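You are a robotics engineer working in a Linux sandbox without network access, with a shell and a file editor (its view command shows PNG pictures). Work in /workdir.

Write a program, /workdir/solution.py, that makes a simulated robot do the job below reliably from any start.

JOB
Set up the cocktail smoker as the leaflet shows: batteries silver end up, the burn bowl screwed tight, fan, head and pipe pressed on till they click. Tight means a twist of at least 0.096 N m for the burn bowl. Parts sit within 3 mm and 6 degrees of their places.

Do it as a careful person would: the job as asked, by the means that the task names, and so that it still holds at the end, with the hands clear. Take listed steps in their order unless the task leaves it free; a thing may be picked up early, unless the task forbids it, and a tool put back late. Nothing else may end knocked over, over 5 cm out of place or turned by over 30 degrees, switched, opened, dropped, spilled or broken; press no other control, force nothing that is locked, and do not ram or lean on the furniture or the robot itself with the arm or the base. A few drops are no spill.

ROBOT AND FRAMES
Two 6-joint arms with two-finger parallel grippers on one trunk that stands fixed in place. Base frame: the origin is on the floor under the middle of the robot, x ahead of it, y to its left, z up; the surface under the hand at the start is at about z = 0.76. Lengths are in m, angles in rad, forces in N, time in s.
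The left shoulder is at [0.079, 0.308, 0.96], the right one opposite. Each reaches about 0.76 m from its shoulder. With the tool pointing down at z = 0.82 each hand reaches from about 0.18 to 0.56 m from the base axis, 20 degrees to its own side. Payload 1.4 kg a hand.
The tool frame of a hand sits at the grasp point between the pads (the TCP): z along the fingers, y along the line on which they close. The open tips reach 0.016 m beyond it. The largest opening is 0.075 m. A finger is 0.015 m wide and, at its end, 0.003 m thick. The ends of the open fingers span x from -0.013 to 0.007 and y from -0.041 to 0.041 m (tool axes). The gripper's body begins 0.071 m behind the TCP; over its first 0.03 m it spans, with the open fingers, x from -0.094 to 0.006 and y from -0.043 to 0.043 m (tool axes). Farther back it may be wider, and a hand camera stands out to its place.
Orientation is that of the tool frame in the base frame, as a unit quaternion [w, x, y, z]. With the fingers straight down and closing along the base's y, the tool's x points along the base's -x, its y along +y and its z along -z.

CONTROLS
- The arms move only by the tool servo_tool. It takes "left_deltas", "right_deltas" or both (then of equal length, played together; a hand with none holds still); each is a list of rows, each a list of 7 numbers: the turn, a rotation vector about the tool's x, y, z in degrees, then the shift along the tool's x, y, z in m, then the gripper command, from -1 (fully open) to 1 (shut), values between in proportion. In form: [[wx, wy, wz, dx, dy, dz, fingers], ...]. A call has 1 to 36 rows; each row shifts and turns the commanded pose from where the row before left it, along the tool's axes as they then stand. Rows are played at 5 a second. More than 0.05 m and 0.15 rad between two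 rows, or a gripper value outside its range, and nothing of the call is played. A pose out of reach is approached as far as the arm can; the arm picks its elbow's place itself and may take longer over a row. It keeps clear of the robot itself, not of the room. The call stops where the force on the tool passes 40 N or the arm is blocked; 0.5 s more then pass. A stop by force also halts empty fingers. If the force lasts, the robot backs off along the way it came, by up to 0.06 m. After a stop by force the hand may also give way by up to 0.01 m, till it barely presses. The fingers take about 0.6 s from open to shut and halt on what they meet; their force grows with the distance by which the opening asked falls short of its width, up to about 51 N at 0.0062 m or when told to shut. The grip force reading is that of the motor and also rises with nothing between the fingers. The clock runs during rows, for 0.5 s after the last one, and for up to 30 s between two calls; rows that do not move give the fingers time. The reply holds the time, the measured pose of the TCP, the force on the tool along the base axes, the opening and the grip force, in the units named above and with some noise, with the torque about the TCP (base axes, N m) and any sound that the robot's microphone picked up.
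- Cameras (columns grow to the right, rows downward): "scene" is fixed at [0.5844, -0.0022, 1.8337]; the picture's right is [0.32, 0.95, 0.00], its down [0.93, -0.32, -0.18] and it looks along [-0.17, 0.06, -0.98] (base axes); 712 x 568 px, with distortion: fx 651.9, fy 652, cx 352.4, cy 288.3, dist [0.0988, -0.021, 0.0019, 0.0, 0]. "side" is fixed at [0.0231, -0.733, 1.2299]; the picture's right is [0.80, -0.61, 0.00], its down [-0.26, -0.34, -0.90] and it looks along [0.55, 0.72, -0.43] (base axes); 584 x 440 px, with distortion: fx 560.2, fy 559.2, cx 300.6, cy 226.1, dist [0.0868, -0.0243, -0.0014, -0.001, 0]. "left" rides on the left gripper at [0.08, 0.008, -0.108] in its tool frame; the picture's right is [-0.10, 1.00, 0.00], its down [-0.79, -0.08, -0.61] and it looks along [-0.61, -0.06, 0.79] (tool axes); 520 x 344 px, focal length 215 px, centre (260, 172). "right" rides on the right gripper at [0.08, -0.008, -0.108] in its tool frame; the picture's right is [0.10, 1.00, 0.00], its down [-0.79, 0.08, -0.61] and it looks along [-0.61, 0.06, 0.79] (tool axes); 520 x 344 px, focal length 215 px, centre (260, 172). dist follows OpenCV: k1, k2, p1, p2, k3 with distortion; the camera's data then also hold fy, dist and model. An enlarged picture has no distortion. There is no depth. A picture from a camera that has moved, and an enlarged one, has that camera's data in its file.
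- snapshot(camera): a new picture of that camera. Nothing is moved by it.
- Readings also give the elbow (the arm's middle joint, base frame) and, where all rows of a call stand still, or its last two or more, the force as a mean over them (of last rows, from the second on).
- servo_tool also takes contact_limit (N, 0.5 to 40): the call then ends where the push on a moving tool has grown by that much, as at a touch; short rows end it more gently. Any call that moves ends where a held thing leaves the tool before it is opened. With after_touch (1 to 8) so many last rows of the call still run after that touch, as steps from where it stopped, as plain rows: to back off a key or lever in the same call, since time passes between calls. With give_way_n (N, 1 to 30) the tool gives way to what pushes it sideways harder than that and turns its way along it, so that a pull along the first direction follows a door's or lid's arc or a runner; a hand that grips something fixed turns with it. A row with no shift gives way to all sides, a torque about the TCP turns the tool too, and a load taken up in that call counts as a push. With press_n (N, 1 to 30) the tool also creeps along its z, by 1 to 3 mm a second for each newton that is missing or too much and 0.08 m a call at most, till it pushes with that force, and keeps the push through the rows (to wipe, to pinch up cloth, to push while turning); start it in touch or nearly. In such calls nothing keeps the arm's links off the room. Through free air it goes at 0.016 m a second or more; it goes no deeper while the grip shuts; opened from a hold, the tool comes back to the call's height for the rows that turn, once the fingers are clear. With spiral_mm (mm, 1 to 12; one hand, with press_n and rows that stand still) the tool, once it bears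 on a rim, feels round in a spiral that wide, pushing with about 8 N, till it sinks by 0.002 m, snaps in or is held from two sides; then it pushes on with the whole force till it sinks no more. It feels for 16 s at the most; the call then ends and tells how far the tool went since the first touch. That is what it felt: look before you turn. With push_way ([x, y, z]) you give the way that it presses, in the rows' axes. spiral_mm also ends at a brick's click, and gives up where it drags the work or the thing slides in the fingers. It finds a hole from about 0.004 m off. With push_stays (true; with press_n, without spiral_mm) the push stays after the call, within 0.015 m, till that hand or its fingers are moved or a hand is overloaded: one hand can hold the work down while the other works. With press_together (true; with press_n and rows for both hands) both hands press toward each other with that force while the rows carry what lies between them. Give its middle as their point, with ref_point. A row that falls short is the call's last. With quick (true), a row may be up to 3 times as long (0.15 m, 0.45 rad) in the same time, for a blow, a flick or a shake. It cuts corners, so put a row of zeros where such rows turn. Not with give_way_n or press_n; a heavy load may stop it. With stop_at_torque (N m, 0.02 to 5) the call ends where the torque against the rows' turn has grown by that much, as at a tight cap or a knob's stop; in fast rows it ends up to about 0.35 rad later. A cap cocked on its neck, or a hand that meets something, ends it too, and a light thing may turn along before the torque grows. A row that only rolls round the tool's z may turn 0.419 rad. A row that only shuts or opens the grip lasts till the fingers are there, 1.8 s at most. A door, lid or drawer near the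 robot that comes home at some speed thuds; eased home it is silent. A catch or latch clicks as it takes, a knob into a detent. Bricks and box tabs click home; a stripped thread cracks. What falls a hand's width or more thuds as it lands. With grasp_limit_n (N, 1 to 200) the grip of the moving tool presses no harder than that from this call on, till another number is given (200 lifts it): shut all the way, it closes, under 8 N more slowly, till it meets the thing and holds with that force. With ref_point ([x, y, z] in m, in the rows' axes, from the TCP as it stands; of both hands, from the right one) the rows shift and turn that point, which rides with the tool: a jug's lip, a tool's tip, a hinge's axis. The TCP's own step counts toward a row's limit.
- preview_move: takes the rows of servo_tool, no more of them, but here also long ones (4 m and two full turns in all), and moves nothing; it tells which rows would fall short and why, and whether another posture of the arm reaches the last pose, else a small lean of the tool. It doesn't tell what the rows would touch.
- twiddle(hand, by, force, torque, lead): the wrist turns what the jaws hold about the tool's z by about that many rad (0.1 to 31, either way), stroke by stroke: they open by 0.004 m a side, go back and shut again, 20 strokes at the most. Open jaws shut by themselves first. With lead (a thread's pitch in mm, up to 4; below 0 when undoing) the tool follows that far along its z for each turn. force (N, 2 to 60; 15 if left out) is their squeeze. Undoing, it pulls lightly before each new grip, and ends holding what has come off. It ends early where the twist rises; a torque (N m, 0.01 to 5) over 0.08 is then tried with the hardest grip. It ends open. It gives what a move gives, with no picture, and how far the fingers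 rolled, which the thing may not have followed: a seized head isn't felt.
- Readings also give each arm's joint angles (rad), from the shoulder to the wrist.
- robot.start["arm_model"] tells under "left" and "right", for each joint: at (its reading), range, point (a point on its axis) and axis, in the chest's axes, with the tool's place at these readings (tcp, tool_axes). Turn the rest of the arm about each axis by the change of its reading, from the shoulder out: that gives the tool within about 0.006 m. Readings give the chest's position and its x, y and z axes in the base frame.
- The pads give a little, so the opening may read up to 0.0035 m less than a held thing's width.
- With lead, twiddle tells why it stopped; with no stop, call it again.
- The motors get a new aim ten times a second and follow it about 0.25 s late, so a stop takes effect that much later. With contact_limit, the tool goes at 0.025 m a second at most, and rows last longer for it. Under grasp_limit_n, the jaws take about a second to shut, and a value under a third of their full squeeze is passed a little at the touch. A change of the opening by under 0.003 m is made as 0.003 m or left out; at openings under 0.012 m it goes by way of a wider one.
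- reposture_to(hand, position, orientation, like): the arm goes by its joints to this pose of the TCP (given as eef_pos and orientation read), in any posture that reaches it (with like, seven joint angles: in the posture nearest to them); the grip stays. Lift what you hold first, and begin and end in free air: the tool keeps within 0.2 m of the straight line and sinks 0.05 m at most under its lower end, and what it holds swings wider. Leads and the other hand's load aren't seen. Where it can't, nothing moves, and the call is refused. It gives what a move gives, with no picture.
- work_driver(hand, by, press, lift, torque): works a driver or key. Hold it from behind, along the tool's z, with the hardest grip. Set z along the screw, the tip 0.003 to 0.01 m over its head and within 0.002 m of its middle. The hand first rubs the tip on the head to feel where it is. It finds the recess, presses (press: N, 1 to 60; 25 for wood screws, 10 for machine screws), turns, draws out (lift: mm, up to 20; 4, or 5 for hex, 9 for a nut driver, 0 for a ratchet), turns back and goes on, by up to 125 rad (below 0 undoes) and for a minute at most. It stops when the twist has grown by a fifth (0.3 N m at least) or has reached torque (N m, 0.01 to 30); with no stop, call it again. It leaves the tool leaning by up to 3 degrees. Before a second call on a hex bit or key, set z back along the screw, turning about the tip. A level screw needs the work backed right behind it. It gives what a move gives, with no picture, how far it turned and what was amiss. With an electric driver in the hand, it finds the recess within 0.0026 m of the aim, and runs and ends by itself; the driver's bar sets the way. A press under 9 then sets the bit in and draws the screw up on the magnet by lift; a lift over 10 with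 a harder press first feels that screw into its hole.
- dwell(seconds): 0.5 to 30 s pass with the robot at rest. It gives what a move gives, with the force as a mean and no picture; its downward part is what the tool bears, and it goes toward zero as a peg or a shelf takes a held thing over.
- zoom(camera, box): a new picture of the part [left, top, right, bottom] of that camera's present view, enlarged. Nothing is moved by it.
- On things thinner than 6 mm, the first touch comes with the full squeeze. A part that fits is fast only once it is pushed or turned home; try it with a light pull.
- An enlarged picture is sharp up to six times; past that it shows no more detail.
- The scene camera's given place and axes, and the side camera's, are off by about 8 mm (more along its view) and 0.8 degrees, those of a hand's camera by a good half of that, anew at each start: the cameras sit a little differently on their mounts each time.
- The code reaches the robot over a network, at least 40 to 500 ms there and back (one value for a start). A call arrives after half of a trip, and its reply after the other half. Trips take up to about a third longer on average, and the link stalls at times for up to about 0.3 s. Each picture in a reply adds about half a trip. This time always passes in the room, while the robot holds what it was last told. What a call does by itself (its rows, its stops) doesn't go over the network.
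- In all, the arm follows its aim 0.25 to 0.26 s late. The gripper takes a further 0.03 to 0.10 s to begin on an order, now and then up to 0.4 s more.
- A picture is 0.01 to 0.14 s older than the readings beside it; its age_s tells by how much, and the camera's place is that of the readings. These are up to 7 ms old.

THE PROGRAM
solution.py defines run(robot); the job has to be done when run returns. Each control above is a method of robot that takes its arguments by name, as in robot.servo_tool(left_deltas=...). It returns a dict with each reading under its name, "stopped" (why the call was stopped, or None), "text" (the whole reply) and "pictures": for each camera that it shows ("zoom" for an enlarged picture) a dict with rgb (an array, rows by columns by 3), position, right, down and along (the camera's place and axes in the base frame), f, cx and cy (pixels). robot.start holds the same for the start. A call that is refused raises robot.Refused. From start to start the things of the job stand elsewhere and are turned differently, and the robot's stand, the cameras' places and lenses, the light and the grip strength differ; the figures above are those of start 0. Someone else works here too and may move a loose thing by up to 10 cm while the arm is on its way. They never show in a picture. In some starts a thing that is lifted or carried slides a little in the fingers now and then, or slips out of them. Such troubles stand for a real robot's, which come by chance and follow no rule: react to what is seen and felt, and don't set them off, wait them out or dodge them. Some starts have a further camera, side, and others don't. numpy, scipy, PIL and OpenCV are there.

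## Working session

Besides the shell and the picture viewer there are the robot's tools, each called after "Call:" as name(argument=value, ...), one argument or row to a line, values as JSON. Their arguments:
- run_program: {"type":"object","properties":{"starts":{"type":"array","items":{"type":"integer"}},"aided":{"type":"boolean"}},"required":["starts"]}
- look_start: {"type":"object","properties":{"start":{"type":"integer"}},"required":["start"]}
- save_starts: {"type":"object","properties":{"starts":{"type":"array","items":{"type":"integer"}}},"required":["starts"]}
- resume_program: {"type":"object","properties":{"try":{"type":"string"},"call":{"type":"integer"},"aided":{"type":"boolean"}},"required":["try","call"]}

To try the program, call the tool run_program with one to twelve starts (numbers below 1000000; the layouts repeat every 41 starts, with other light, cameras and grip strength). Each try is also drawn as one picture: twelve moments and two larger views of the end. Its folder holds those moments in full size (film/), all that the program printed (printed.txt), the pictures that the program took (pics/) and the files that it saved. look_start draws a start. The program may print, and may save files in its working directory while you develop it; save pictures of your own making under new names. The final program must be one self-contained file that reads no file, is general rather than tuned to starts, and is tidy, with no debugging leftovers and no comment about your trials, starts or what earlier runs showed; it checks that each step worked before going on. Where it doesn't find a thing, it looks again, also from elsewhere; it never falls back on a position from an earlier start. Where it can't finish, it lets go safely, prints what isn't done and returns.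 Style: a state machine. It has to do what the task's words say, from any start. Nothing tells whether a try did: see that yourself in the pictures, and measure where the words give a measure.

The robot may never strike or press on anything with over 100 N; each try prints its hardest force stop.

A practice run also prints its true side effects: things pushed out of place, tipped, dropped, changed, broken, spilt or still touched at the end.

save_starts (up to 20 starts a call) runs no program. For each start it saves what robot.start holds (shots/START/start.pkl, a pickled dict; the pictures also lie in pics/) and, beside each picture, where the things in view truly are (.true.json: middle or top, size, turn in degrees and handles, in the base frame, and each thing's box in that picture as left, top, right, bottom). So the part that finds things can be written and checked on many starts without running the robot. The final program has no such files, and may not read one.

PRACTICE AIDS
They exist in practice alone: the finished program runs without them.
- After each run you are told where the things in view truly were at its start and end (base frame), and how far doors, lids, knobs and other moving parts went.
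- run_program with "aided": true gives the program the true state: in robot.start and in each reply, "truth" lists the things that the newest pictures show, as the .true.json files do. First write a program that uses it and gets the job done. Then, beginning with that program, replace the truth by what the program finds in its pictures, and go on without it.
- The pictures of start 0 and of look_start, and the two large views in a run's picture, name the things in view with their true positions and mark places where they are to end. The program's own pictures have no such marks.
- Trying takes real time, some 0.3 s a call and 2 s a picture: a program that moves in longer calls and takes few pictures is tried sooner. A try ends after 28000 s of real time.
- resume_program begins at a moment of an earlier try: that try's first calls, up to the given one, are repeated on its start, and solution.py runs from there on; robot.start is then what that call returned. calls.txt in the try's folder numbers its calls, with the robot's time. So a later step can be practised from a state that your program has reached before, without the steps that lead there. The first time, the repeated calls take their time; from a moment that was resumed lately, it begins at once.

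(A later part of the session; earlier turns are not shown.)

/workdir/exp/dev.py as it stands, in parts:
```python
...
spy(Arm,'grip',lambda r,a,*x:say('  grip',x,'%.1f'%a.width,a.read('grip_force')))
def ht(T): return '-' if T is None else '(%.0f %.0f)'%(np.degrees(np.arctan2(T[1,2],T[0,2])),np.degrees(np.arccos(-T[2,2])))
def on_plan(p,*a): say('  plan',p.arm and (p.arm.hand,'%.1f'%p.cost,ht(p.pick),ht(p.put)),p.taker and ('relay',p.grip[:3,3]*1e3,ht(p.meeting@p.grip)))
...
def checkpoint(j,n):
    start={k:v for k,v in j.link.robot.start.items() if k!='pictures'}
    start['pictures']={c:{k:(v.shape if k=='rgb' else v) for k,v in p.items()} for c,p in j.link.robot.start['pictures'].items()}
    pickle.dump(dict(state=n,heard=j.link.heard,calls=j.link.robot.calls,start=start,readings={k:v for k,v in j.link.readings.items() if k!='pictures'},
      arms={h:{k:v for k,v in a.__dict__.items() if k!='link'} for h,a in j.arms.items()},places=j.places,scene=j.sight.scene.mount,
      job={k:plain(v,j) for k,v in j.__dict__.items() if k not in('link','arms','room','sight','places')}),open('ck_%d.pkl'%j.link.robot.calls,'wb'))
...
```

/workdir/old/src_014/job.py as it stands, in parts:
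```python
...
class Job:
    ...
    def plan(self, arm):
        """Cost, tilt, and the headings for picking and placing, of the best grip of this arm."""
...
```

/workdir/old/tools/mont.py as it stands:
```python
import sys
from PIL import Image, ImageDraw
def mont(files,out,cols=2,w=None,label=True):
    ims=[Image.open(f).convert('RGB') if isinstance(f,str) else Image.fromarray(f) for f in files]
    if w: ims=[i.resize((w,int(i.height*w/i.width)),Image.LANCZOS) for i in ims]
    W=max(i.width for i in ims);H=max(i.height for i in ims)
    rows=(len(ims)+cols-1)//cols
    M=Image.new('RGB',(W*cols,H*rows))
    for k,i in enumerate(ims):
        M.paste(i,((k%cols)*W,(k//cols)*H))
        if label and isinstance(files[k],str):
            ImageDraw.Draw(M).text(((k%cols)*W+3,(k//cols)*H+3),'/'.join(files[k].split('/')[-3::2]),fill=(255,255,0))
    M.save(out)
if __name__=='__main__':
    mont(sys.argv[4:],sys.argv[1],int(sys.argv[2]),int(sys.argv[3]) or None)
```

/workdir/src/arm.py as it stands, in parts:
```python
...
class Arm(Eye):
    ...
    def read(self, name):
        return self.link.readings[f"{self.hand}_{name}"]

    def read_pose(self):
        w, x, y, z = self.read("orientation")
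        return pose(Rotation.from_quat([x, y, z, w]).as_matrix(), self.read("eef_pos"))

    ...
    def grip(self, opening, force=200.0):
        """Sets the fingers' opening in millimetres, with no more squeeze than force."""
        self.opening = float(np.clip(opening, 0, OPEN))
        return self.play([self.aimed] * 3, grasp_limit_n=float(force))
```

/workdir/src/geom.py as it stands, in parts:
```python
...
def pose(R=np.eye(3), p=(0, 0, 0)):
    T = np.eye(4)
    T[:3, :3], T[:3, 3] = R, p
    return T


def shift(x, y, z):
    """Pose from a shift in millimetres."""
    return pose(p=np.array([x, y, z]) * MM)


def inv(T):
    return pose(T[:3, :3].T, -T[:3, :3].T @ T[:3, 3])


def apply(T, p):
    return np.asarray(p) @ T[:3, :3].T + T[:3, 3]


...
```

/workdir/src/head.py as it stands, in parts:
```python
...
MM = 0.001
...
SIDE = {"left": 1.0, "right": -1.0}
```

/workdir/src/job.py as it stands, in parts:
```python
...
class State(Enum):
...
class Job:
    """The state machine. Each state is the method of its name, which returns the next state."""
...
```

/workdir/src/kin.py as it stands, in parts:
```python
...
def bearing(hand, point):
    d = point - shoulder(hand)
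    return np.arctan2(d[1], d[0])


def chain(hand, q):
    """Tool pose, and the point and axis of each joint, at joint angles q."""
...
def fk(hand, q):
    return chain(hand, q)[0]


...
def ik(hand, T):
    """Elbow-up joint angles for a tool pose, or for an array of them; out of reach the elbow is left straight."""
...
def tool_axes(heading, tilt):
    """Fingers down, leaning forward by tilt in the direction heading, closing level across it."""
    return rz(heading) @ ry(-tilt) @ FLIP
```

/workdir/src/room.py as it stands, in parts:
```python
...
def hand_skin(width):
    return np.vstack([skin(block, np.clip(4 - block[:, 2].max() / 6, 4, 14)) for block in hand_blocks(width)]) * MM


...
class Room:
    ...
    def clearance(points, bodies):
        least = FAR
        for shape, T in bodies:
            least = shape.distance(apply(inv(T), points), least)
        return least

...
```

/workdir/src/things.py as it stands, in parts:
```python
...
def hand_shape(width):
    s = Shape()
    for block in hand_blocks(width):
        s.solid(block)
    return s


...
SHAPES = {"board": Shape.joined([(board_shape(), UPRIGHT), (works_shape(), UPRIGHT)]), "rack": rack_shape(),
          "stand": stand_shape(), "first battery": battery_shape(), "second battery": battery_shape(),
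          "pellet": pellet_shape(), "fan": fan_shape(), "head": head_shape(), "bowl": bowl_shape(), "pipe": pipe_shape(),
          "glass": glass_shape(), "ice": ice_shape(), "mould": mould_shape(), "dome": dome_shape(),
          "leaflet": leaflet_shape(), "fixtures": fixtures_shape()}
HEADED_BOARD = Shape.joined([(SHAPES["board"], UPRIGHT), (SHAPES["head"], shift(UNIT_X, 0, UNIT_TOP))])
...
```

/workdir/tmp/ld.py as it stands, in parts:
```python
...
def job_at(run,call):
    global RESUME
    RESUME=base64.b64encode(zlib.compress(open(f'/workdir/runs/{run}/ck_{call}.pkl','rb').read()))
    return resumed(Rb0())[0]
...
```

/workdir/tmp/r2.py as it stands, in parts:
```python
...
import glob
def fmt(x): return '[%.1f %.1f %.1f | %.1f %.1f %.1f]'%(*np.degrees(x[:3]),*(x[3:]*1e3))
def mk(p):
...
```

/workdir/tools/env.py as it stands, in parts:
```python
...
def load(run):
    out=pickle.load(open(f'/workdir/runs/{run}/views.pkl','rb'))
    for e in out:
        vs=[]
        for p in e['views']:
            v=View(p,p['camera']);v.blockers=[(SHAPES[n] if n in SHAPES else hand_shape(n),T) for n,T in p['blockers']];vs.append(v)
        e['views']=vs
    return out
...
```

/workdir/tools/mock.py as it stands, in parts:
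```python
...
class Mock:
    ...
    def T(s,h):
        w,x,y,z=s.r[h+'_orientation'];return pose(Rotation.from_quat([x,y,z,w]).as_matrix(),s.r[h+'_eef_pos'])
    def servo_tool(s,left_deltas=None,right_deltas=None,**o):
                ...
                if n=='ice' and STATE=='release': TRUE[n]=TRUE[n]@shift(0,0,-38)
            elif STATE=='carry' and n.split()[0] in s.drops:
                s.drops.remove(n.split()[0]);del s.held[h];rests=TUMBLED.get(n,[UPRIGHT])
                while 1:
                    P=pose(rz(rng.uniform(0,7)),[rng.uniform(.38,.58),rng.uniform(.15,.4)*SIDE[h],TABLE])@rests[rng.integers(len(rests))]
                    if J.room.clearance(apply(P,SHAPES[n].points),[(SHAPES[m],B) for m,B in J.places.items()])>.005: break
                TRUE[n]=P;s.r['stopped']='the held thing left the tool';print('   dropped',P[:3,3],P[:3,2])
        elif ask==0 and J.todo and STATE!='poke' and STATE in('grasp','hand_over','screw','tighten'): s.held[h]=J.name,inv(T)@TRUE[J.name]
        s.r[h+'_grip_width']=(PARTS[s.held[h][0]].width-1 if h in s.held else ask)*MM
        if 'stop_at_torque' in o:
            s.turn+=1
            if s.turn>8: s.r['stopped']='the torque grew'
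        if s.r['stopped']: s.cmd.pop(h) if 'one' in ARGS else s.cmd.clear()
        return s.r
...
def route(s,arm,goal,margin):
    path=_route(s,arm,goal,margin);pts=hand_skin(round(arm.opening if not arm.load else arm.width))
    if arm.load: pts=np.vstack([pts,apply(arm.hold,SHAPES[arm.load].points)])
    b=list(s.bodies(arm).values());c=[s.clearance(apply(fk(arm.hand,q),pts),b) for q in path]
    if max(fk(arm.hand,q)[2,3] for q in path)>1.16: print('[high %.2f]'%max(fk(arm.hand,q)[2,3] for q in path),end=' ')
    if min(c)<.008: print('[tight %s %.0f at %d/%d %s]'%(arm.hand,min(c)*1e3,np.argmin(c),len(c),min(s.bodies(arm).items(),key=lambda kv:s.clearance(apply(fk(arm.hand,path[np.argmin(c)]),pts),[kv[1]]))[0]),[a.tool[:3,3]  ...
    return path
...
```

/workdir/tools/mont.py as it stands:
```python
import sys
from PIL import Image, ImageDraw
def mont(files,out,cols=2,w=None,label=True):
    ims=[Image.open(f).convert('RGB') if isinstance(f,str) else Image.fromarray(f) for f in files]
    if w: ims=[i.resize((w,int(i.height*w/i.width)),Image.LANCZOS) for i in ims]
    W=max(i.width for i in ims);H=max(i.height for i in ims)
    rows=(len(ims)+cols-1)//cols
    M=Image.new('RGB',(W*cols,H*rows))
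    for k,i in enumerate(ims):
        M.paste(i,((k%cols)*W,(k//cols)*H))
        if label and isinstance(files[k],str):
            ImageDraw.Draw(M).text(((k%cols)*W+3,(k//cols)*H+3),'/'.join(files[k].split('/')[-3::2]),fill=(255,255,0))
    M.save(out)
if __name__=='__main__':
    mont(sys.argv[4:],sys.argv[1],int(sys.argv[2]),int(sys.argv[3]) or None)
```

```bash
cd /workdir && grep -h "other arm\|robot's body" runs/*/log.txt | cut -c1-220 | sort | uniq -c; grep -l "other arm" runs/*/log.txt; awk '$1>=625 && $1<=646' runs/035_start13/trace.txt | cut -c1-170; cat > tmp/r3.py <<'E'
exec(open('/workdir/tools/env.py').read())
import glob
def segs(hand,q):
    T,p,_=chain(hand,q)
    return dict(upper=(p[1],p[2]),fore=(p[2],p[3]),wrist=(p[3],p[4]),motor=(p[4],apply(T,[-.044,0,-.08])),cam=(apply(T,[.09,0,-.12]),apply(T,[0,0,-.12])),fing=(apply(T,[-.044,0,-.08]),T[:3,3]))
def dist(a,b):
    A=np.linspace(*a,15);B=np.linspace(*b,15);return np.linalg.norm(A[:,None]-B,axis=2).min()
for f in sorted(glob.glob('runs/0[23]*/ck_*.pkl')):
    c=pickle.load(open(f,'rb'))
    if c['state']!='hand_over': continue
    pl=c['job']['plan'][2]
    if len(pl)!=7: continue
    g=c['job']['arm'][1];t=pl[4][1];M,G=pl[5],pl[6]
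    Tg=M@inv(c['arms'][g]['hold']);out=f[5:]+' '+c['job']['todo'][0]+' '+g
    for back in (0,60):
        Tt=M@G@shift(0,0,-back)
        a=segs(g,ik(g,Tg)-c['arms'][g]['offsets']);b=segs(t,ik(t,Tt)-c['arms'][t]['offsets'])
        d=sorted((round(dist(a[i],b[j])*1e3),i,j) for i in a for j in b if not(i==j=='fing'))
        out+=' | '+' '.join('%d %s-%s'%x for x in d[:3])
    print(out,' heads',[(round(np.degrees(np.arctan2(T[1,2],T[0,2]))),round(np.degrees(np.arccos(-T[2,2])))) for T in (Tg,Tt)])
E
python tmp/r3.py
```

```text
      1    !! left None ['left hand out of reach, approached as far as the arm can: row 12 (row 12: the arm would meet the other arm; short by 0.021 m and 0.052 rad)']
      1    !! left None ['left hand out of reach, approached as far as the arm can: row 25 (row 25: the arm would meet the other arm; short by 0.011 m and 0.052 rad)']
      1    !! left None ['left hand out of reach, approached as far as the arm can: row 26 (row 26: the arm would meet the other arm; short by 0.021 m and 0.122 rad)']
      1    !! right None ["right hand out of reach, approached as far as the arm can: row 1 (row 1: the arm would meet the robot's body; short by 0.004 m and 0.0 rad)"]
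      1 left hand would fall short: row 34, 35, 36 (row 34: the arm would meet the other arm; short by 0.007 m and 0.017 rad; no clear posture reaches the last pose from here; it does with the tool turned by [-0.454, 0.07, -0.26
      1 right hand would fall short: row 36 (row 36: the arm would meet the robot's body; short by 0.003 m and 0.017 rad; no clear posture reaches the last pose from here; it does with the tool turned by [-0.227, 0.122, -0.052] 
runs/024_start4/log.txt
runs/034_start17/log.txt
runs/035_start13/log.txt
625 grasp right 8 part [0.4 1.7 177.5 deg | 322.7 110.0 -71.8 mm] lag [  2. -32.  13. -20.  -7.   9.] way [ 1 -1 -1  1 -1  1] sag [ -3.  -7.  10. -10.  -4.   4.] F [-0.5,
626 hand_over left 20 part  lag [-3. -3. 10.  2. -2. -2.] way [-1 -1  1  1  1  1] sag [ 0. -3. -8.  4. -1. -0.] F [0.3, 0.9, 1.5] M [0.02, 0.02, -0.04] w 75.0
628 hand_over right 43 part [15.4 58.3 -26.1 deg | 26.4 -189.8 73.3 mm] lag [  2.  -2.   3. -19.  -5.   8.] way [ 1  1 -1 -1  1  1] sag [ -3. -16.  17. -22.  -2.   4.] F 
629 hand_over left 38 part  lag [ 694.  624. -409.   82.  323.  -74.] way [0 0 0 0 0 0] sag [ 0. -3. -8.  4. -1. -0.] F [-1.3, 0.6, 0.0] M [-0.03, 0.04, -0.01] w 23.8
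630 back_off left 7 part  lag [  2.  -9.   1.  78. -10.  14.] way [ 1 -1  1  1 -1  1] sag [ 0. -3. -8.  4. -1. -0.] F [0.0, -0.1, -0.2] M [0.02, -0.07, 0.0] w 23.8
631 back_off right 7 part [16.0 58.3 -26.2 deg | 51.0 -207.9 100.8 mm] lag [ -3. -22.  16. -12. -13.   0.] way [-1 -1  1  1 -1 -1] sag [ -3. -16.  17. -22.  -2.   4.] F [
632 find right 36 part [71.0 -10.5 -133.0 deg | 558.4 -324.6 154.4 mm] lag [-22. -18.  26. -17. -14.  -4.] way [-1 -1  1 -1  1  1] sag [ -3. -16.  17. -22.  -2.   4.] F [
633 find left 23 part  lag [-23.  -7.  17.  -7. -14. -10.] way [-1 -1  1 -1 -1  1] sag [ 0. -3. -8.  4. -1. -0.] F [0.7, 0.2, 2.2] M [-0.04, 0.08, 0.02] w 23.8
643 hand_over right 34 part [15.5 58.9 -25.5 deg | 25.8 -192.8 77.6 mm] lag [ -1. -14.   9. -19. -13.   3.] way [ 1 -1  1 -1 -1 -1] sag [ -3. -16.  17. -22.  -2.   4.] F 
644 hand_over left 38 part  lag [ 649.  629. -420.   83.  318.  -47.] way [0 0 0 0 0 0] sag [ 0. -3. -8.  4. -1. -0.] F [-0.8, 1.2, -0.1] M [-0.04, -0.01, 0.0] w 23.8
645 back_off left 7 part  lag [  2. -20.   1.  32.  -9.  11.] way [ 1 -1  1  1 -1  1] sag [ 0. -3. -8.  4. -1. -0.] F [0.6, 0.3, -0.9] M [0.01, -0.06, 0.01] w 23.8
646 back_off right 7 part [15.9 58.7 -25.6 deg | 50.5 -211.1 103.9 mm] lag [ -4. -27.   9. -20. -15.   3.] way [-1 -1 -1  1 -1 -1] sag [ -3. -16.  17. -22.  -2.   4.] F [
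022_start3/ck_670.pkl pipe right | 93 cam-fing 123 motor-fing 135 cam-motor | 125 cam-fing 151 motor-fing 188 cam-motor  heads [(87, 38), (-35, 67)]
022_start3/ck_734.pkl pipe right | 91 motor-fing 116 fing-cam 116 motor-cam | 90 motor-fing 137 cam-fing 155 wrist-fing  heads [(46, 64), (-20, 30)]
023_start4/ck_646.pkl pipe right | 101 fing-cam 107 motor-cam 117 fing-motor | 133 cam-fing 137 motor-fing 150 cam-motor  heads [(89, 60), (12, 49)]
025_start4/ck_182.pkl pipe right | 100 fing-cam 107 motor-cam 119 fing-motor | 132 cam-fing 138 motor-fing 149 cam-motor  heads [(89, 60), (12, 49)]
025_start5/ck_224.pkl pipe right | 117 fing-cam 125 motor-fing 128 motor-cam | 127 motor-fing 173 cam-fing 173 fing-cam  heads [(10, 63), (-105, 26)]
026_start6/ck_584.pkl pipe right | 106 cam-fing 117 cam-motor 119 motor-fing | 120 cam-fing 126 motor-fing 160 cam-motor  heads [(92, 33), (-60, 50)]
026_start7/ck_652.pkl pipe right | 102 fing-motor 107 fing-cam 115 cam-fing | 127 motor-fing 131 cam-fing 147 fing-motor  heads [(97, 42), (-60, 40)]
026_start7/ck_666.pkl pipe right | 102 fing-motor 107 fing-cam 115 cam-fing | 127 motor-fing 131 cam-fing 147 fing-motor  heads [(97, 42), (-60, 40)]
026_start8/ck_693.pkl pipe right | 126 motor-fing 130 fing-cam 139 fing-motor | 136 motor-fing 179 cam-fing 182 fing-motor  heads [(10, 53), (-108, 49)]
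028_start6/ck_607.pkl pipe right | 93 fing-motor 115 motor-fing 123 motor-motor | 135 motor-fing 151 fing-motor 165 motor-motor  heads [(48, 61), (-82, 45)]
028_start6/ck_713.pkl pipe left | 114 fing-motor 122 cam-fing 124 cam-motor | 126 cam-fing 144 cam-motor 172 motor-fing  heads [(-36, 71), (42, 57)]
028_start6/ck_973.pkl pipe left | 107 motor-fing 112 fing-motor 120 motor-motor | 102 motor-fing 147 fing-motor 147 motor-motor  heads [(-60, 55), (82, 25)]
029_start9/ck_1031.pkl pipe right | 98 cam-fing 109 cam-motor 111 fing-cam | 109 cam-fing 126 motor-fing 151 cam-motor  heads [(73, 32), (-35, 67)]
029_start9/ck_667.pkl pellet right | 99 motor-fing 105 fing-motor 130 motor-motor | 114 motor-fing 160 fing-motor 162 cam-fing  heads [(75, 75), (-46, 48)]
029_start9/ck_98.pkl first battery right | 87 cam-fing 87 cam-motor 104 motor-fing | 116 cam-fing 126 cam-motor 157 motor-fing  heads [(106, 41), (-49, 63)]
031_start10/ck_648.pkl pipe right | 106 fing-cam 119 motor-cam 121 cam-fing | 125 cam-fing 132 motor-fing 164 cam-motor  heads [(95, 35), (-25, 60)]
031_start11/ck_578.pkl pipe right | 85 fing-cam 86 motor-cam 99 fing-motor | 97 motor-fing 106 cam-fing 136 motor-cam  heads [(100, 24), (-32, 40)]
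031_start5/ck_573.pkl pipe right | 105 motor-fing 117 fing-cam 131 fing-motor | 121 motor-fing 167 cam-fing 174 fing-motor  heads [(-9, 54), (-114, 71)]
032_start10/ck_664.pkl pipe left | 98 fing-cam 103 motor-cam 107 cam-fing | 113 cam-fing 120 motor-fing 154 fing-cam  heads [(-54, 48), (92, 33)]
032_start10/ck_679.pkl pipe right | 96 cam-fing 99 fing-cam 100 cam-motor | 103 cam-fing 120 motor-fing 135 cam-motor  heads [(55, 28), (-35, 67)]
032_start10/ck_694.pkl pipe left | 90 cam-fing 91 cam-motor 100 fing-cam | 94 cam-fing 119 cam-motor 122 motor-fing  heads [(-22, 42), (79, 35)]
032_start10/ck_708.pkl pipe right | 110 fing-cam 112 cam-fing 129 cam-motor | 124 cam-fing 139 motor-fing 170 fing-cam  heads [(98, 34), (-35, 67)]
032_start10/ck_722.pkl pipe left | 94 cam-fing 97 cam-motor 108 motor-fing | 101 cam-fing 110 motor-fing 129 cam-motor  heads [(-22, 40), (91, 42)]
032_start10/ck_734.pkl pipe right | 102 fing-motor 111 motor-fing 113 fing-cam | 119 motor-fing 134 cam-fing 150 fing-motor  heads [(106, 42), (-25, 60)]
033_start12/ck_649.pkl pipe right | 107 motor-fing 126 fing-cam 130 fing-motor | 125 motor-fing 168 cam-fing 175 fing-motor  heads [(2, 69), (-108, 49)]
033_start14/ck_585.pkl pipe right | 113 cam-fing 113 motor-fing 130 fing-motor | 126 cam-fing 130 motor-fing 176 cam-motor  heads [(94, 41), (-22, 56)]
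033_start15/ck_612.pkl pipe right | 107 fing-cam 111 fing-motor 126 cam-fing | 130 motor-fing 132 cam-fing 156 fing-motor  heads [(95, 35), (-25, 60)]
034_start16/ck_607.pkl pipe right | 100 fing-motor 101 motor-fing 113 fing-cam | 131 motor-fing 146 cam-fing 149 fing-motor  heads [(96, 32), (-82, 77)]
034_start19/ck_639.pkl pipe right | 115 fing-motor 118 fing-cam 122 motor-fing | 141 motor-fing 150 cam-fing 162 fing-motor  heads [(112, 56), (-22, 56)]
034_start19/ck_652.pkl pipe right | 112 fing-cam 112 fing-motor 124 motor-fing | 143 motor-fing 154 cam-fing 158 fing-motor  heads [(120, 60), (-22, 56)]
034_start19/ck_665.pkl pipe right | 111 fing-cam 111 fing-motor 122 motor-fing | 140 motor-fing 150 cam-fing 156 fing-motor  heads [(117, 58), (-22, 56)]
034_start19/ck_678.pkl pipe right | 110 fing-cam 111 fing-motor 122 motor-fing | 139 motor-fing 150 cam-fing 156 fing-motor  heads [(117, 58), (-22, 56)]
034_start19/ck_690.pkl pipe right | 109 fing-cam 111 fing-motor 123 motor-fing | 140 motor-fing 151 cam-fing 156 fing-motor  heads [(119, 59), (-22, 56)]
034_start19/ck_702.pkl pipe right | 111 fing-motor 113 fing-cam 121 motor-fing | 139 motor-fing 151 cam-fing 157 fing-motor  heads [(117, 59), (-22, 56)]
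034_start19/ck_715.pkl pipe right | 113 fing-motor 114 fing-cam 122 motor-fing | 141 motor-fing 153 cam-fing 159 fing-motor  heads [(116, 59), (-22, 56)]
034_start19/ck_728.pkl pipe right | 111 fing-cam 112 fing-motor 123 motor-fing | 141 motor-fing 151 cam-fing 157 fing-motor  heads [(117, 58), (-22, 56)]
034_start19/ck_740.pkl pipe right | 110 fing-cam 111 fing-motor 123 motor-fing | 140 motor-fing 151 cam-fing 156 fing-motor  heads [(119, 59), (-22, 56)]
034_start19/ck_752.pkl pipe right | 110 fing-motor 112 fing-cam 120 motor-fing | 139 motor-fing 151 cam-fing 157 fing-motor  heads [(117, 59), (-22, 56)]
034_start19/ck_765.pkl pipe right | 111 fing-cam 112 fing-motor 123 motor-fing | 141 motor-fing 151 cam-fing 157 fing-motor  heads [(117, 58), (-22, 56)]
034_start19/ck_778.pkl pipe right | 112 fing-motor 113 fing-cam 121 motor-fing | 140 motor-fing 152 cam-fing 158 fing-motor  heads [(117, 59), (-22, 56)]
035_start13/ck_625.pkl pipe right | 82 fing-cam 85 motor-cam 101 fing-motor | 121 motor-fing 128 cam-fing 140 fing-cam  heads [(99, 50), (16, 67)]
035_start13/ck_642.pkl pipe right | 82 fing-cam 85 motor-cam 101 fing-motor | 121 motor-fing 128 cam-fing 140 fing-cam  heads [(99, 50), (16, 67)]
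035_start13/ck_664.pkl pipe left | 107 fing-motor 133 motor-fing 158 fing-cam | 166 fing-motor 180 motor-fing 214 fing-cam  heads [(-83, 62), (75, 69)]
035_start19/ck_616.pkl pipe right | 115 fing-motor 121 fing-cam 123 motor-fing | 149 motor-fing 161 cam-fing 163 fing-motor  heads [(102, 36), (-53, 77)]
```

```bash
cd /workdir && cat > tools/ckload.py <<'E'
exec(open('/workdir/tools/env.py').read())
class Fake:
    class Refused(Exception): pass
def ckload(run,call):
    c=pickle.load(open(f'/workdir/runs/{run}/ck_{call}.pkl','rb'))
    for p in c['start']['pictures'].values(): p['rgb']=np.zeros(p['rgb'],np.uint8)
    r=Fake();r.start=c['start'];j=Job(r);j.link.readings=c['readings']
    def un(x):
        if isinstance(x,tuple) and len(x) and isinstance(x[0],str):
            if x[0]=='@cnt': return Counter({State[k]:v for k,v in x[1].items()})
            if x[0]=='@arm': return j.arms[x[1]]
            if x[0]=='@nt': return globals()[x[1]](*[un(v) for v in x[2]])
        return x
    for h,a in j.arms.items(): a.__dict__.update(c['arms'][h])
    j.places.update(c['places']);j.sight.scene.mount=c['scene']
    j.__dict__.update({k:un(v) for k,v in c['job'].items() if k!='clicked'})
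    if 'head' not in j.todo: j.sight.landmark=HEADED_BOARD
    return j
def put(j,arm,q,width=None):
    T=fk(arm.hand,q-arm.offsets);x,y,z,w=Rotation.from_matrix(T[:3,:3]).as_quat()
    j.link.readings[arm.hand+'_eef_pos']=T[:3,3];j.link.readings[arm.hand+'_orientation']=[w,x,y,z]
    if width is not None: j.link.readings[arm.hand+'_grip_width']=width*MM;arm.opening=width
def fmt(x): return '[%.1f %.1f %.1f | %.1f %.1f %.1f]'%(*np.degrees(x[:3]),*(x[3:]*1e3))
def ht(T): return '-' if T is None else '(%.0f %.0f)'%(np.degrees(np.arctan2(T[1,2],T[0,2])),np.degrees(np.arccos(-T[2,2])))
def segs(hand,q):
    T,p,_=chain(hand,q)
    return dict(upper=(p[1],p[2]),fore=(p[2],p[3]),wrist=(p[3],p[4]),motor=(p[4],apply(T,[-.044,0,-.08])),cam=(apply(T,[.09,0,-.12]),apply(T,[0,0,-.12])),fing=(apply(T,[-.044,0,-.08]),T[:3,3]))
def sdist(a,b):
    A=np.linspace(*a,15);B=np.linspace(*b,15);return np.linalg.norm(A[:,None]-B,axis=2).min()
def near(a,qa,b,qb,n=3):
    A,B=segs(a,qa),segs(b,qb)
    return ' '.join('%d %s-%s'%x for x in sorted((round(sdist(A[i],B[k])*1e3),i,k) for i in A for k in B if not(i==k=='fing'))[:n])
def parkq(a):
    spot=np.array([.2,.44*SIDE[a.hand],1.08]);return ik(a.hand,pose(tool_axes(bearing(a.hand,spot),.55),spot))
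E
cat > tmp/r4.py <<'E'
exec(open('/workdir/tools/ckload.py').read())
j=ckload('035_start13',642);g,t=j.arm,j.other
print(np.degrees(g.offsets),np.degrees(t.offsets))
put(j,g,ik(g.hand,j.plan.meeting@inv(g.hold)));t.opening=23.9
path=j.room.route(t,ik(t.hand,j.plan.meeting@j.plan.grip@shift(0,0,-60)),.015)
goal=path[-1];print('stop at',goal-np.array([694,624,-409,82,323,-74])*1e-3,goal-np.array([649,629,-420,83,318,-47])*1e-3)
for q in path[::3]:
    T=fk(t.hand,q);Tr=fk(t.hand,q-t.offsets)
    print(q,T[:3,3],'true %.0f read %.0f'%(1e3*j.room.clearance(apply(T,hand_skin(24)),[(hand_shape(9),g.tool)]),1e3*j.room.clearance(apply(Tr,hand_skin(24)),[(hand_shape(9),g.read_pose())])),near(t.hand,q-t.offsets,g.hand,g.joints-g.offsets))
E
python tmp/r4.py; grep -B12 "other arm" runs/034_start17/log.txt | cut -c1-200 | grep "==\|!!"
```

```text
[-2.3   0.26 -0.02  1.22  0.22 -0.64] [ 2.58  0.03 -0.58 -4.26  3.16  5.74]
stop at [ 0.8   0.15  1.73  1.41  2.38 -0.66] [ 0.84  0.14  1.74  1.41  2.39 -0.69]
[-0.77 -0.53  1.82  1.28  1.58  0.01] [0.2  0.44 1.09] true 60 read 60 399 upper-fing 434 upper-motor 441 cam-fing
[-0.88 -0.44  1.77  1.25  1.52 -0.08] [0.21 0.47 1.09] true 60 read 60 399 upper-fing 429 upper-motor 434 fore-fing
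[-0.98 -0.35  1.72  1.21  1.46 -0.17] [0.21 0.5  1.09] true 60 read 60 400 upper-fing 428 upper-motor 432 fore-fing
[-1.09 -0.25  1.66  1.18  1.4  -0.26] [0.2  0.54 1.09] true 60 read 60 402 upper-fing 431 upper-motor 436 fore-fing
[-1.01 -0.23  1.67  1.19  1.45 -0.28] [0.21 0.53 1.08] true 60 read 60 403 upper-fing 433 upper-motor 441 fore-fing
[-0.89 -0.21  1.67  1.2   1.51 -0.3 ] [0.23 0.52 1.07] true 60 read 60 403 upper-fing 436 upper-motor 447 fore-fing
[-0.77 -0.18  1.67  1.22  1.57 -0.33] [0.25 0.5  1.06] true 60 read 60 403 upper-fing 438 upper-motor 451 fore-fing
[-0.65 -0.16  1.67  1.23  1.63 -0.35] [0.26 0.49 1.06] true 60 read 60 402 upper-fing 439 upper-motor 455 fore-fing
[-0.53 -0.13  1.68  1.25  1.69 -0.38] [0.28 0.47 1.05] true 60 read 60 400 upper-fing 438 upper-motor 457 fore-fing
[-0.41 -0.11  1.68  1.26  1.75 -0.4 ] [0.29 0.45 1.05] true 60 read 60 398 upper-fing 437 upper-motor 454 fore-fing
[-0.29 -0.08  1.68  1.28  1.81 -0.43] [0.3  0.43 1.04] true 60 read 60 396 upper-fing 435 motor-fing 436 upper-motor
[-0.17 -0.06  1.69  1.29  1.88 -0.45] [0.31 0.41 1.04] true 60 read 60 394 upper-fing 409 motor-fing 414 wrist-fing
[-0.05 -0.03  1.69  1.31  1.94 -0.48] [0.32 0.39 1.04] true 60 read 60 381 motor-fing 383 wrist-fing 386 motor-motor
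[ 0.07 -0.    1.69  1.32  2.   -0.5 ] [0.32 0.37 1.04] true 60 read 60 351 motor-fing 351 wrist-fing 353 motor-motor
[ 0.19  0.02  1.69  1.34  2.06 -0.52] [0.33 0.35 1.03] true 60 read 60 317 motor-fing 317 wrist-fing 319 motor-motor
[ 0.31  0.05  1.7   1.35  2.12 -0.55] [0.34 0.32 1.04] true 60 read 60 283 motor-fing 283 wrist-fing 284 motor-motor
[ 0.43  0.07  1.7   1.37  2.18 -0.57] [0.34 0.3  1.04] true 60 read 60 249 motor-fing 249 wrist-fing 250 motor-motor
[ 0.55  0.1   1.7   1.38  2.24 -0.6 ] [0.34 0.27 1.04] true 60 read 60 216 motor-fing 216 wrist-fing 217 motor-motor
[ 0.67  0.12  1.7   1.4   2.3  -0.62] [0.34 0.25 1.04] true 47 read 52 186 motor-fing 186 wrist-fing 187 motor-motor
[ 0.79  0.15  1.71  1.41  2.37 -0.65] [0.34 0.22 1.04] true 34 read 30 161 motor-fing 161 wrist-fing 163 motor-motor
[ 0.91  0.18  1.71  1.42  2.43 -0.67] [0.33 0.19 1.05] true 24 read 13 145 motor-fing 145 wrist-fing 147 motor-motor
[ 1.03  0.2   1.71  1.44  2.49 -0.7 ] [0.32 0.16 1.05] true 29 read 28 133 motor-fing 141 wrist-fing 142 motor-motor
[ 1.15  0.23  1.72  1.45  2.55 -0.72] [0.31 0.13 1.05] true 33 read 24 122 motor-fing 143 motor-motor 146 fing-motor
[ 1.27  0.25  1.72  1.47  2.61 -0.75] [0.29 0.09 1.06] true 42 read 36 121 motor-fing 145 fing-motor 145 motor-motor
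[ 1.39  0.28  1.72  1.48  2.67 -0.77] [0.27 0.06 1.06] true 51 read 35 132 motor-fing 140 fing-motor 155 motor-motor
[ 1.47  0.29  1.72  1.49  2.71 -0.79] [0.25 0.05 1.07] true 55 read 46 131 fing-motor 145 motor-fing 168 motor-motor
[ 1.47  0.41  1.62  1.49  2.71 -0.77] [0.25 0.02 1.05] true 46 read 29 112 fing-motor 134 motor-fing 158 fing-cam
[ 1.48  0.53  1.52  1.49  2.71 -0.76] [ 0.25 -0.01  1.03] true 40 read 21 103 fing-motor 130 motor-fing 140 fing-cam
[ 1.49  0.65  1.42  1.49  2.71 -0.75] [ 0.25 -0.03  1.01] true 34 read 14 106 fing-motor 131 fing-cam 133 motor-fing
[ 1.49  0.77  1.32  1.49  2.7  -0.73] [ 0.25 -0.05  0.99] true 30 read 21 121 fing-motor 128 fing-cam 140 cam-fing
== approach ['pipe'] t 2131.6 real 4909 call 1138
   !! left None ['left hand out of reach, approached as far as the arm can: row 12 (row 12: the arm would meet the other arm; short by 0.021 m and 0.052 rad)']
```

```bash
cd /workdir && cat > tmp/r5.py <<'E'
exec(open('/workdir/tools/ckload.py').read())
import glob
from scipy.spatial import cKDTree
def pair(Ta,wa,Tb,wb):
    A,B=hand_skin(wa),hand_skin(wb);d,i=cKDTree(apply(Tb,B)).query(apply(Ta,A));k=d.argmin()
    return '%3.0f %s %s'%(d[k]*1e3,(A[k]*1e3).round(),(B[i[k]]*1e3).round())
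j=ckload('035_start13',642);g,t=j.arm,j.other
put(j,g,ik(g.hand,j.plan.meeting@inv(g.hold)))
for q in ([ 0.8,0.15,1.73,1.41,2.38,-0.66],[0.84,0.14,1.74,1.41,2.39,-0.69]):
    q=np.array(q)
    print(pair(fk(t.hand,q),24,g.tool,9),pair(fk(t.hand,q-t.offsets),24,g.read_pose(),9),j.room.clearance(apply(fk(t.hand,q),hand_skin(24)),[(SHAPES['pipe'],j.held)]))
for f in sorted(glob.glob('runs/03*/ck_*.pkl')):
    c=pickle.load(open(f,'rb'))
    if c['state']!='hand_over' or '034_start19' in f: continue
    pl=c['job']['plan'][2]
    g=c['job']['arm'][1];t=pl[4][1];M,G=pl[5],pl[6]
    Tg=M@inv(c['arms'][g]['hold']);Tt=M@G
    print(f[5:],pair(Tt,24,Tg,9),'read',pair(fk(t,ik(t,Tt)-c['arms'][t]['offsets']),24,fk(g,ik(g,Tg)-c['arms'][g]['offsets']),9))
E
python tmp/r5.py
```

```text
 43 [ -90.   38. -205.] [-94.  48. -66.]  39 [ -90.   25. -205.] [-94.  48. -66.] 0.05778681217667922
 40 [ -90.   38. -192.] [-94.  48. -66.]  31 [ -90.   38. -205.] [-94.  48. -66.] 0.05458130948827214
031_start10/ck_648.pkl  41 [ 7. 15. 10.] [  7. -10.  -7.] read  38 [  8.  48. -66.] [  8.  48. -66.]
031_start11/ck_578.pkl   8 [  8.  34. -79.] [  8.  48. -66.] read   3 [ 106.   24. -102.] [-81.  48. -79.]
031_start5/ck_573.pkl  29 [  7.  20. -17.] [-36. -14. -20.] read  31 [  7.  23. -24.] [-36. -14. -20.]
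032_start10/ck_664.pkl  30 [ 106.   24. -102.] [-68.  48. -66.] read  21 [ 106.   24. -102.] [-68.  48. -66.]
032_start10/ck_679.pkl  24 [  8.  48. -66.] [  8.  48. -79.] read  18 [-68.  48. -66.] [ 106.   24. -102.]
032_start10/ck_694.pkl  29 [  76.   24. -102.] [-18.  48. -79.] read  13 [-43.  48. -79.] [  96.   24. -102.]
032_start10/ck_708.pkl  48 [ 7. 14. 16.] [  7. -14. -20.] read  42 [  8.  48. -66.] [  8.  48. -66.]
032_start10/ck_722.pkl  24 [ 7. 15. 10.] [  7. -10. -10.] read  16 [-68.  48. -66.] [ 106.   24. -102.]
032_start10/ck_734.pkl  12 [ 7. 17. -4.] [  7.   7. -10.] read  13 [  7.  21. -20.] [  7.  12. -17.]
033_start12/ck_649.pkl  34 [ 7. 17. -7.] [-25. -10.  -7.] read  30 [ 7. 14. 13.] [-23.   9.  -4.]
033_start14/ck_585.pkl  24 [ 7. 15.  8.] [  7.  -5. -10.] read  28 [ 7. 14. 16.] [  7.  -5. -20.]
033_start15/ck_612.pkl  25 [  7.  12. -10.] [ 7. 10. -7.] read  28 [  8.  48. -66.] [  8.  48. -66.]
034_start16/ck_607.pkl  17 [ 7. 14. 16.] [  7.  -5. -20.] read   6 [ 7. 14. 13.] [  7. -14. -20.]
035_start13/ck_625.pkl  23 [  7. -12.  -1.] [ 7.  7. 16.] read   7 [ 106.   24. -102.] [-43.  48. -79.]
035_start13/ck_642.pkl  23 [  7. -12.  -1.] [ 7.  7. 16.] read   7 [ 106.   24. -102.] [-43.  48. -79.]
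035_start13/ck_664.pkl  30 [-33. -12. -17.] [-6. -7. 16.] read  32 [-21. -12.  -1.] [-9. -7. 13.]
035_start19/ck_616.pkl  25 [ 7. 14. 16.] [  7.  -5. -13.] read  25 [ 7. 17. -7.] [ 7.  9. -4.]
```

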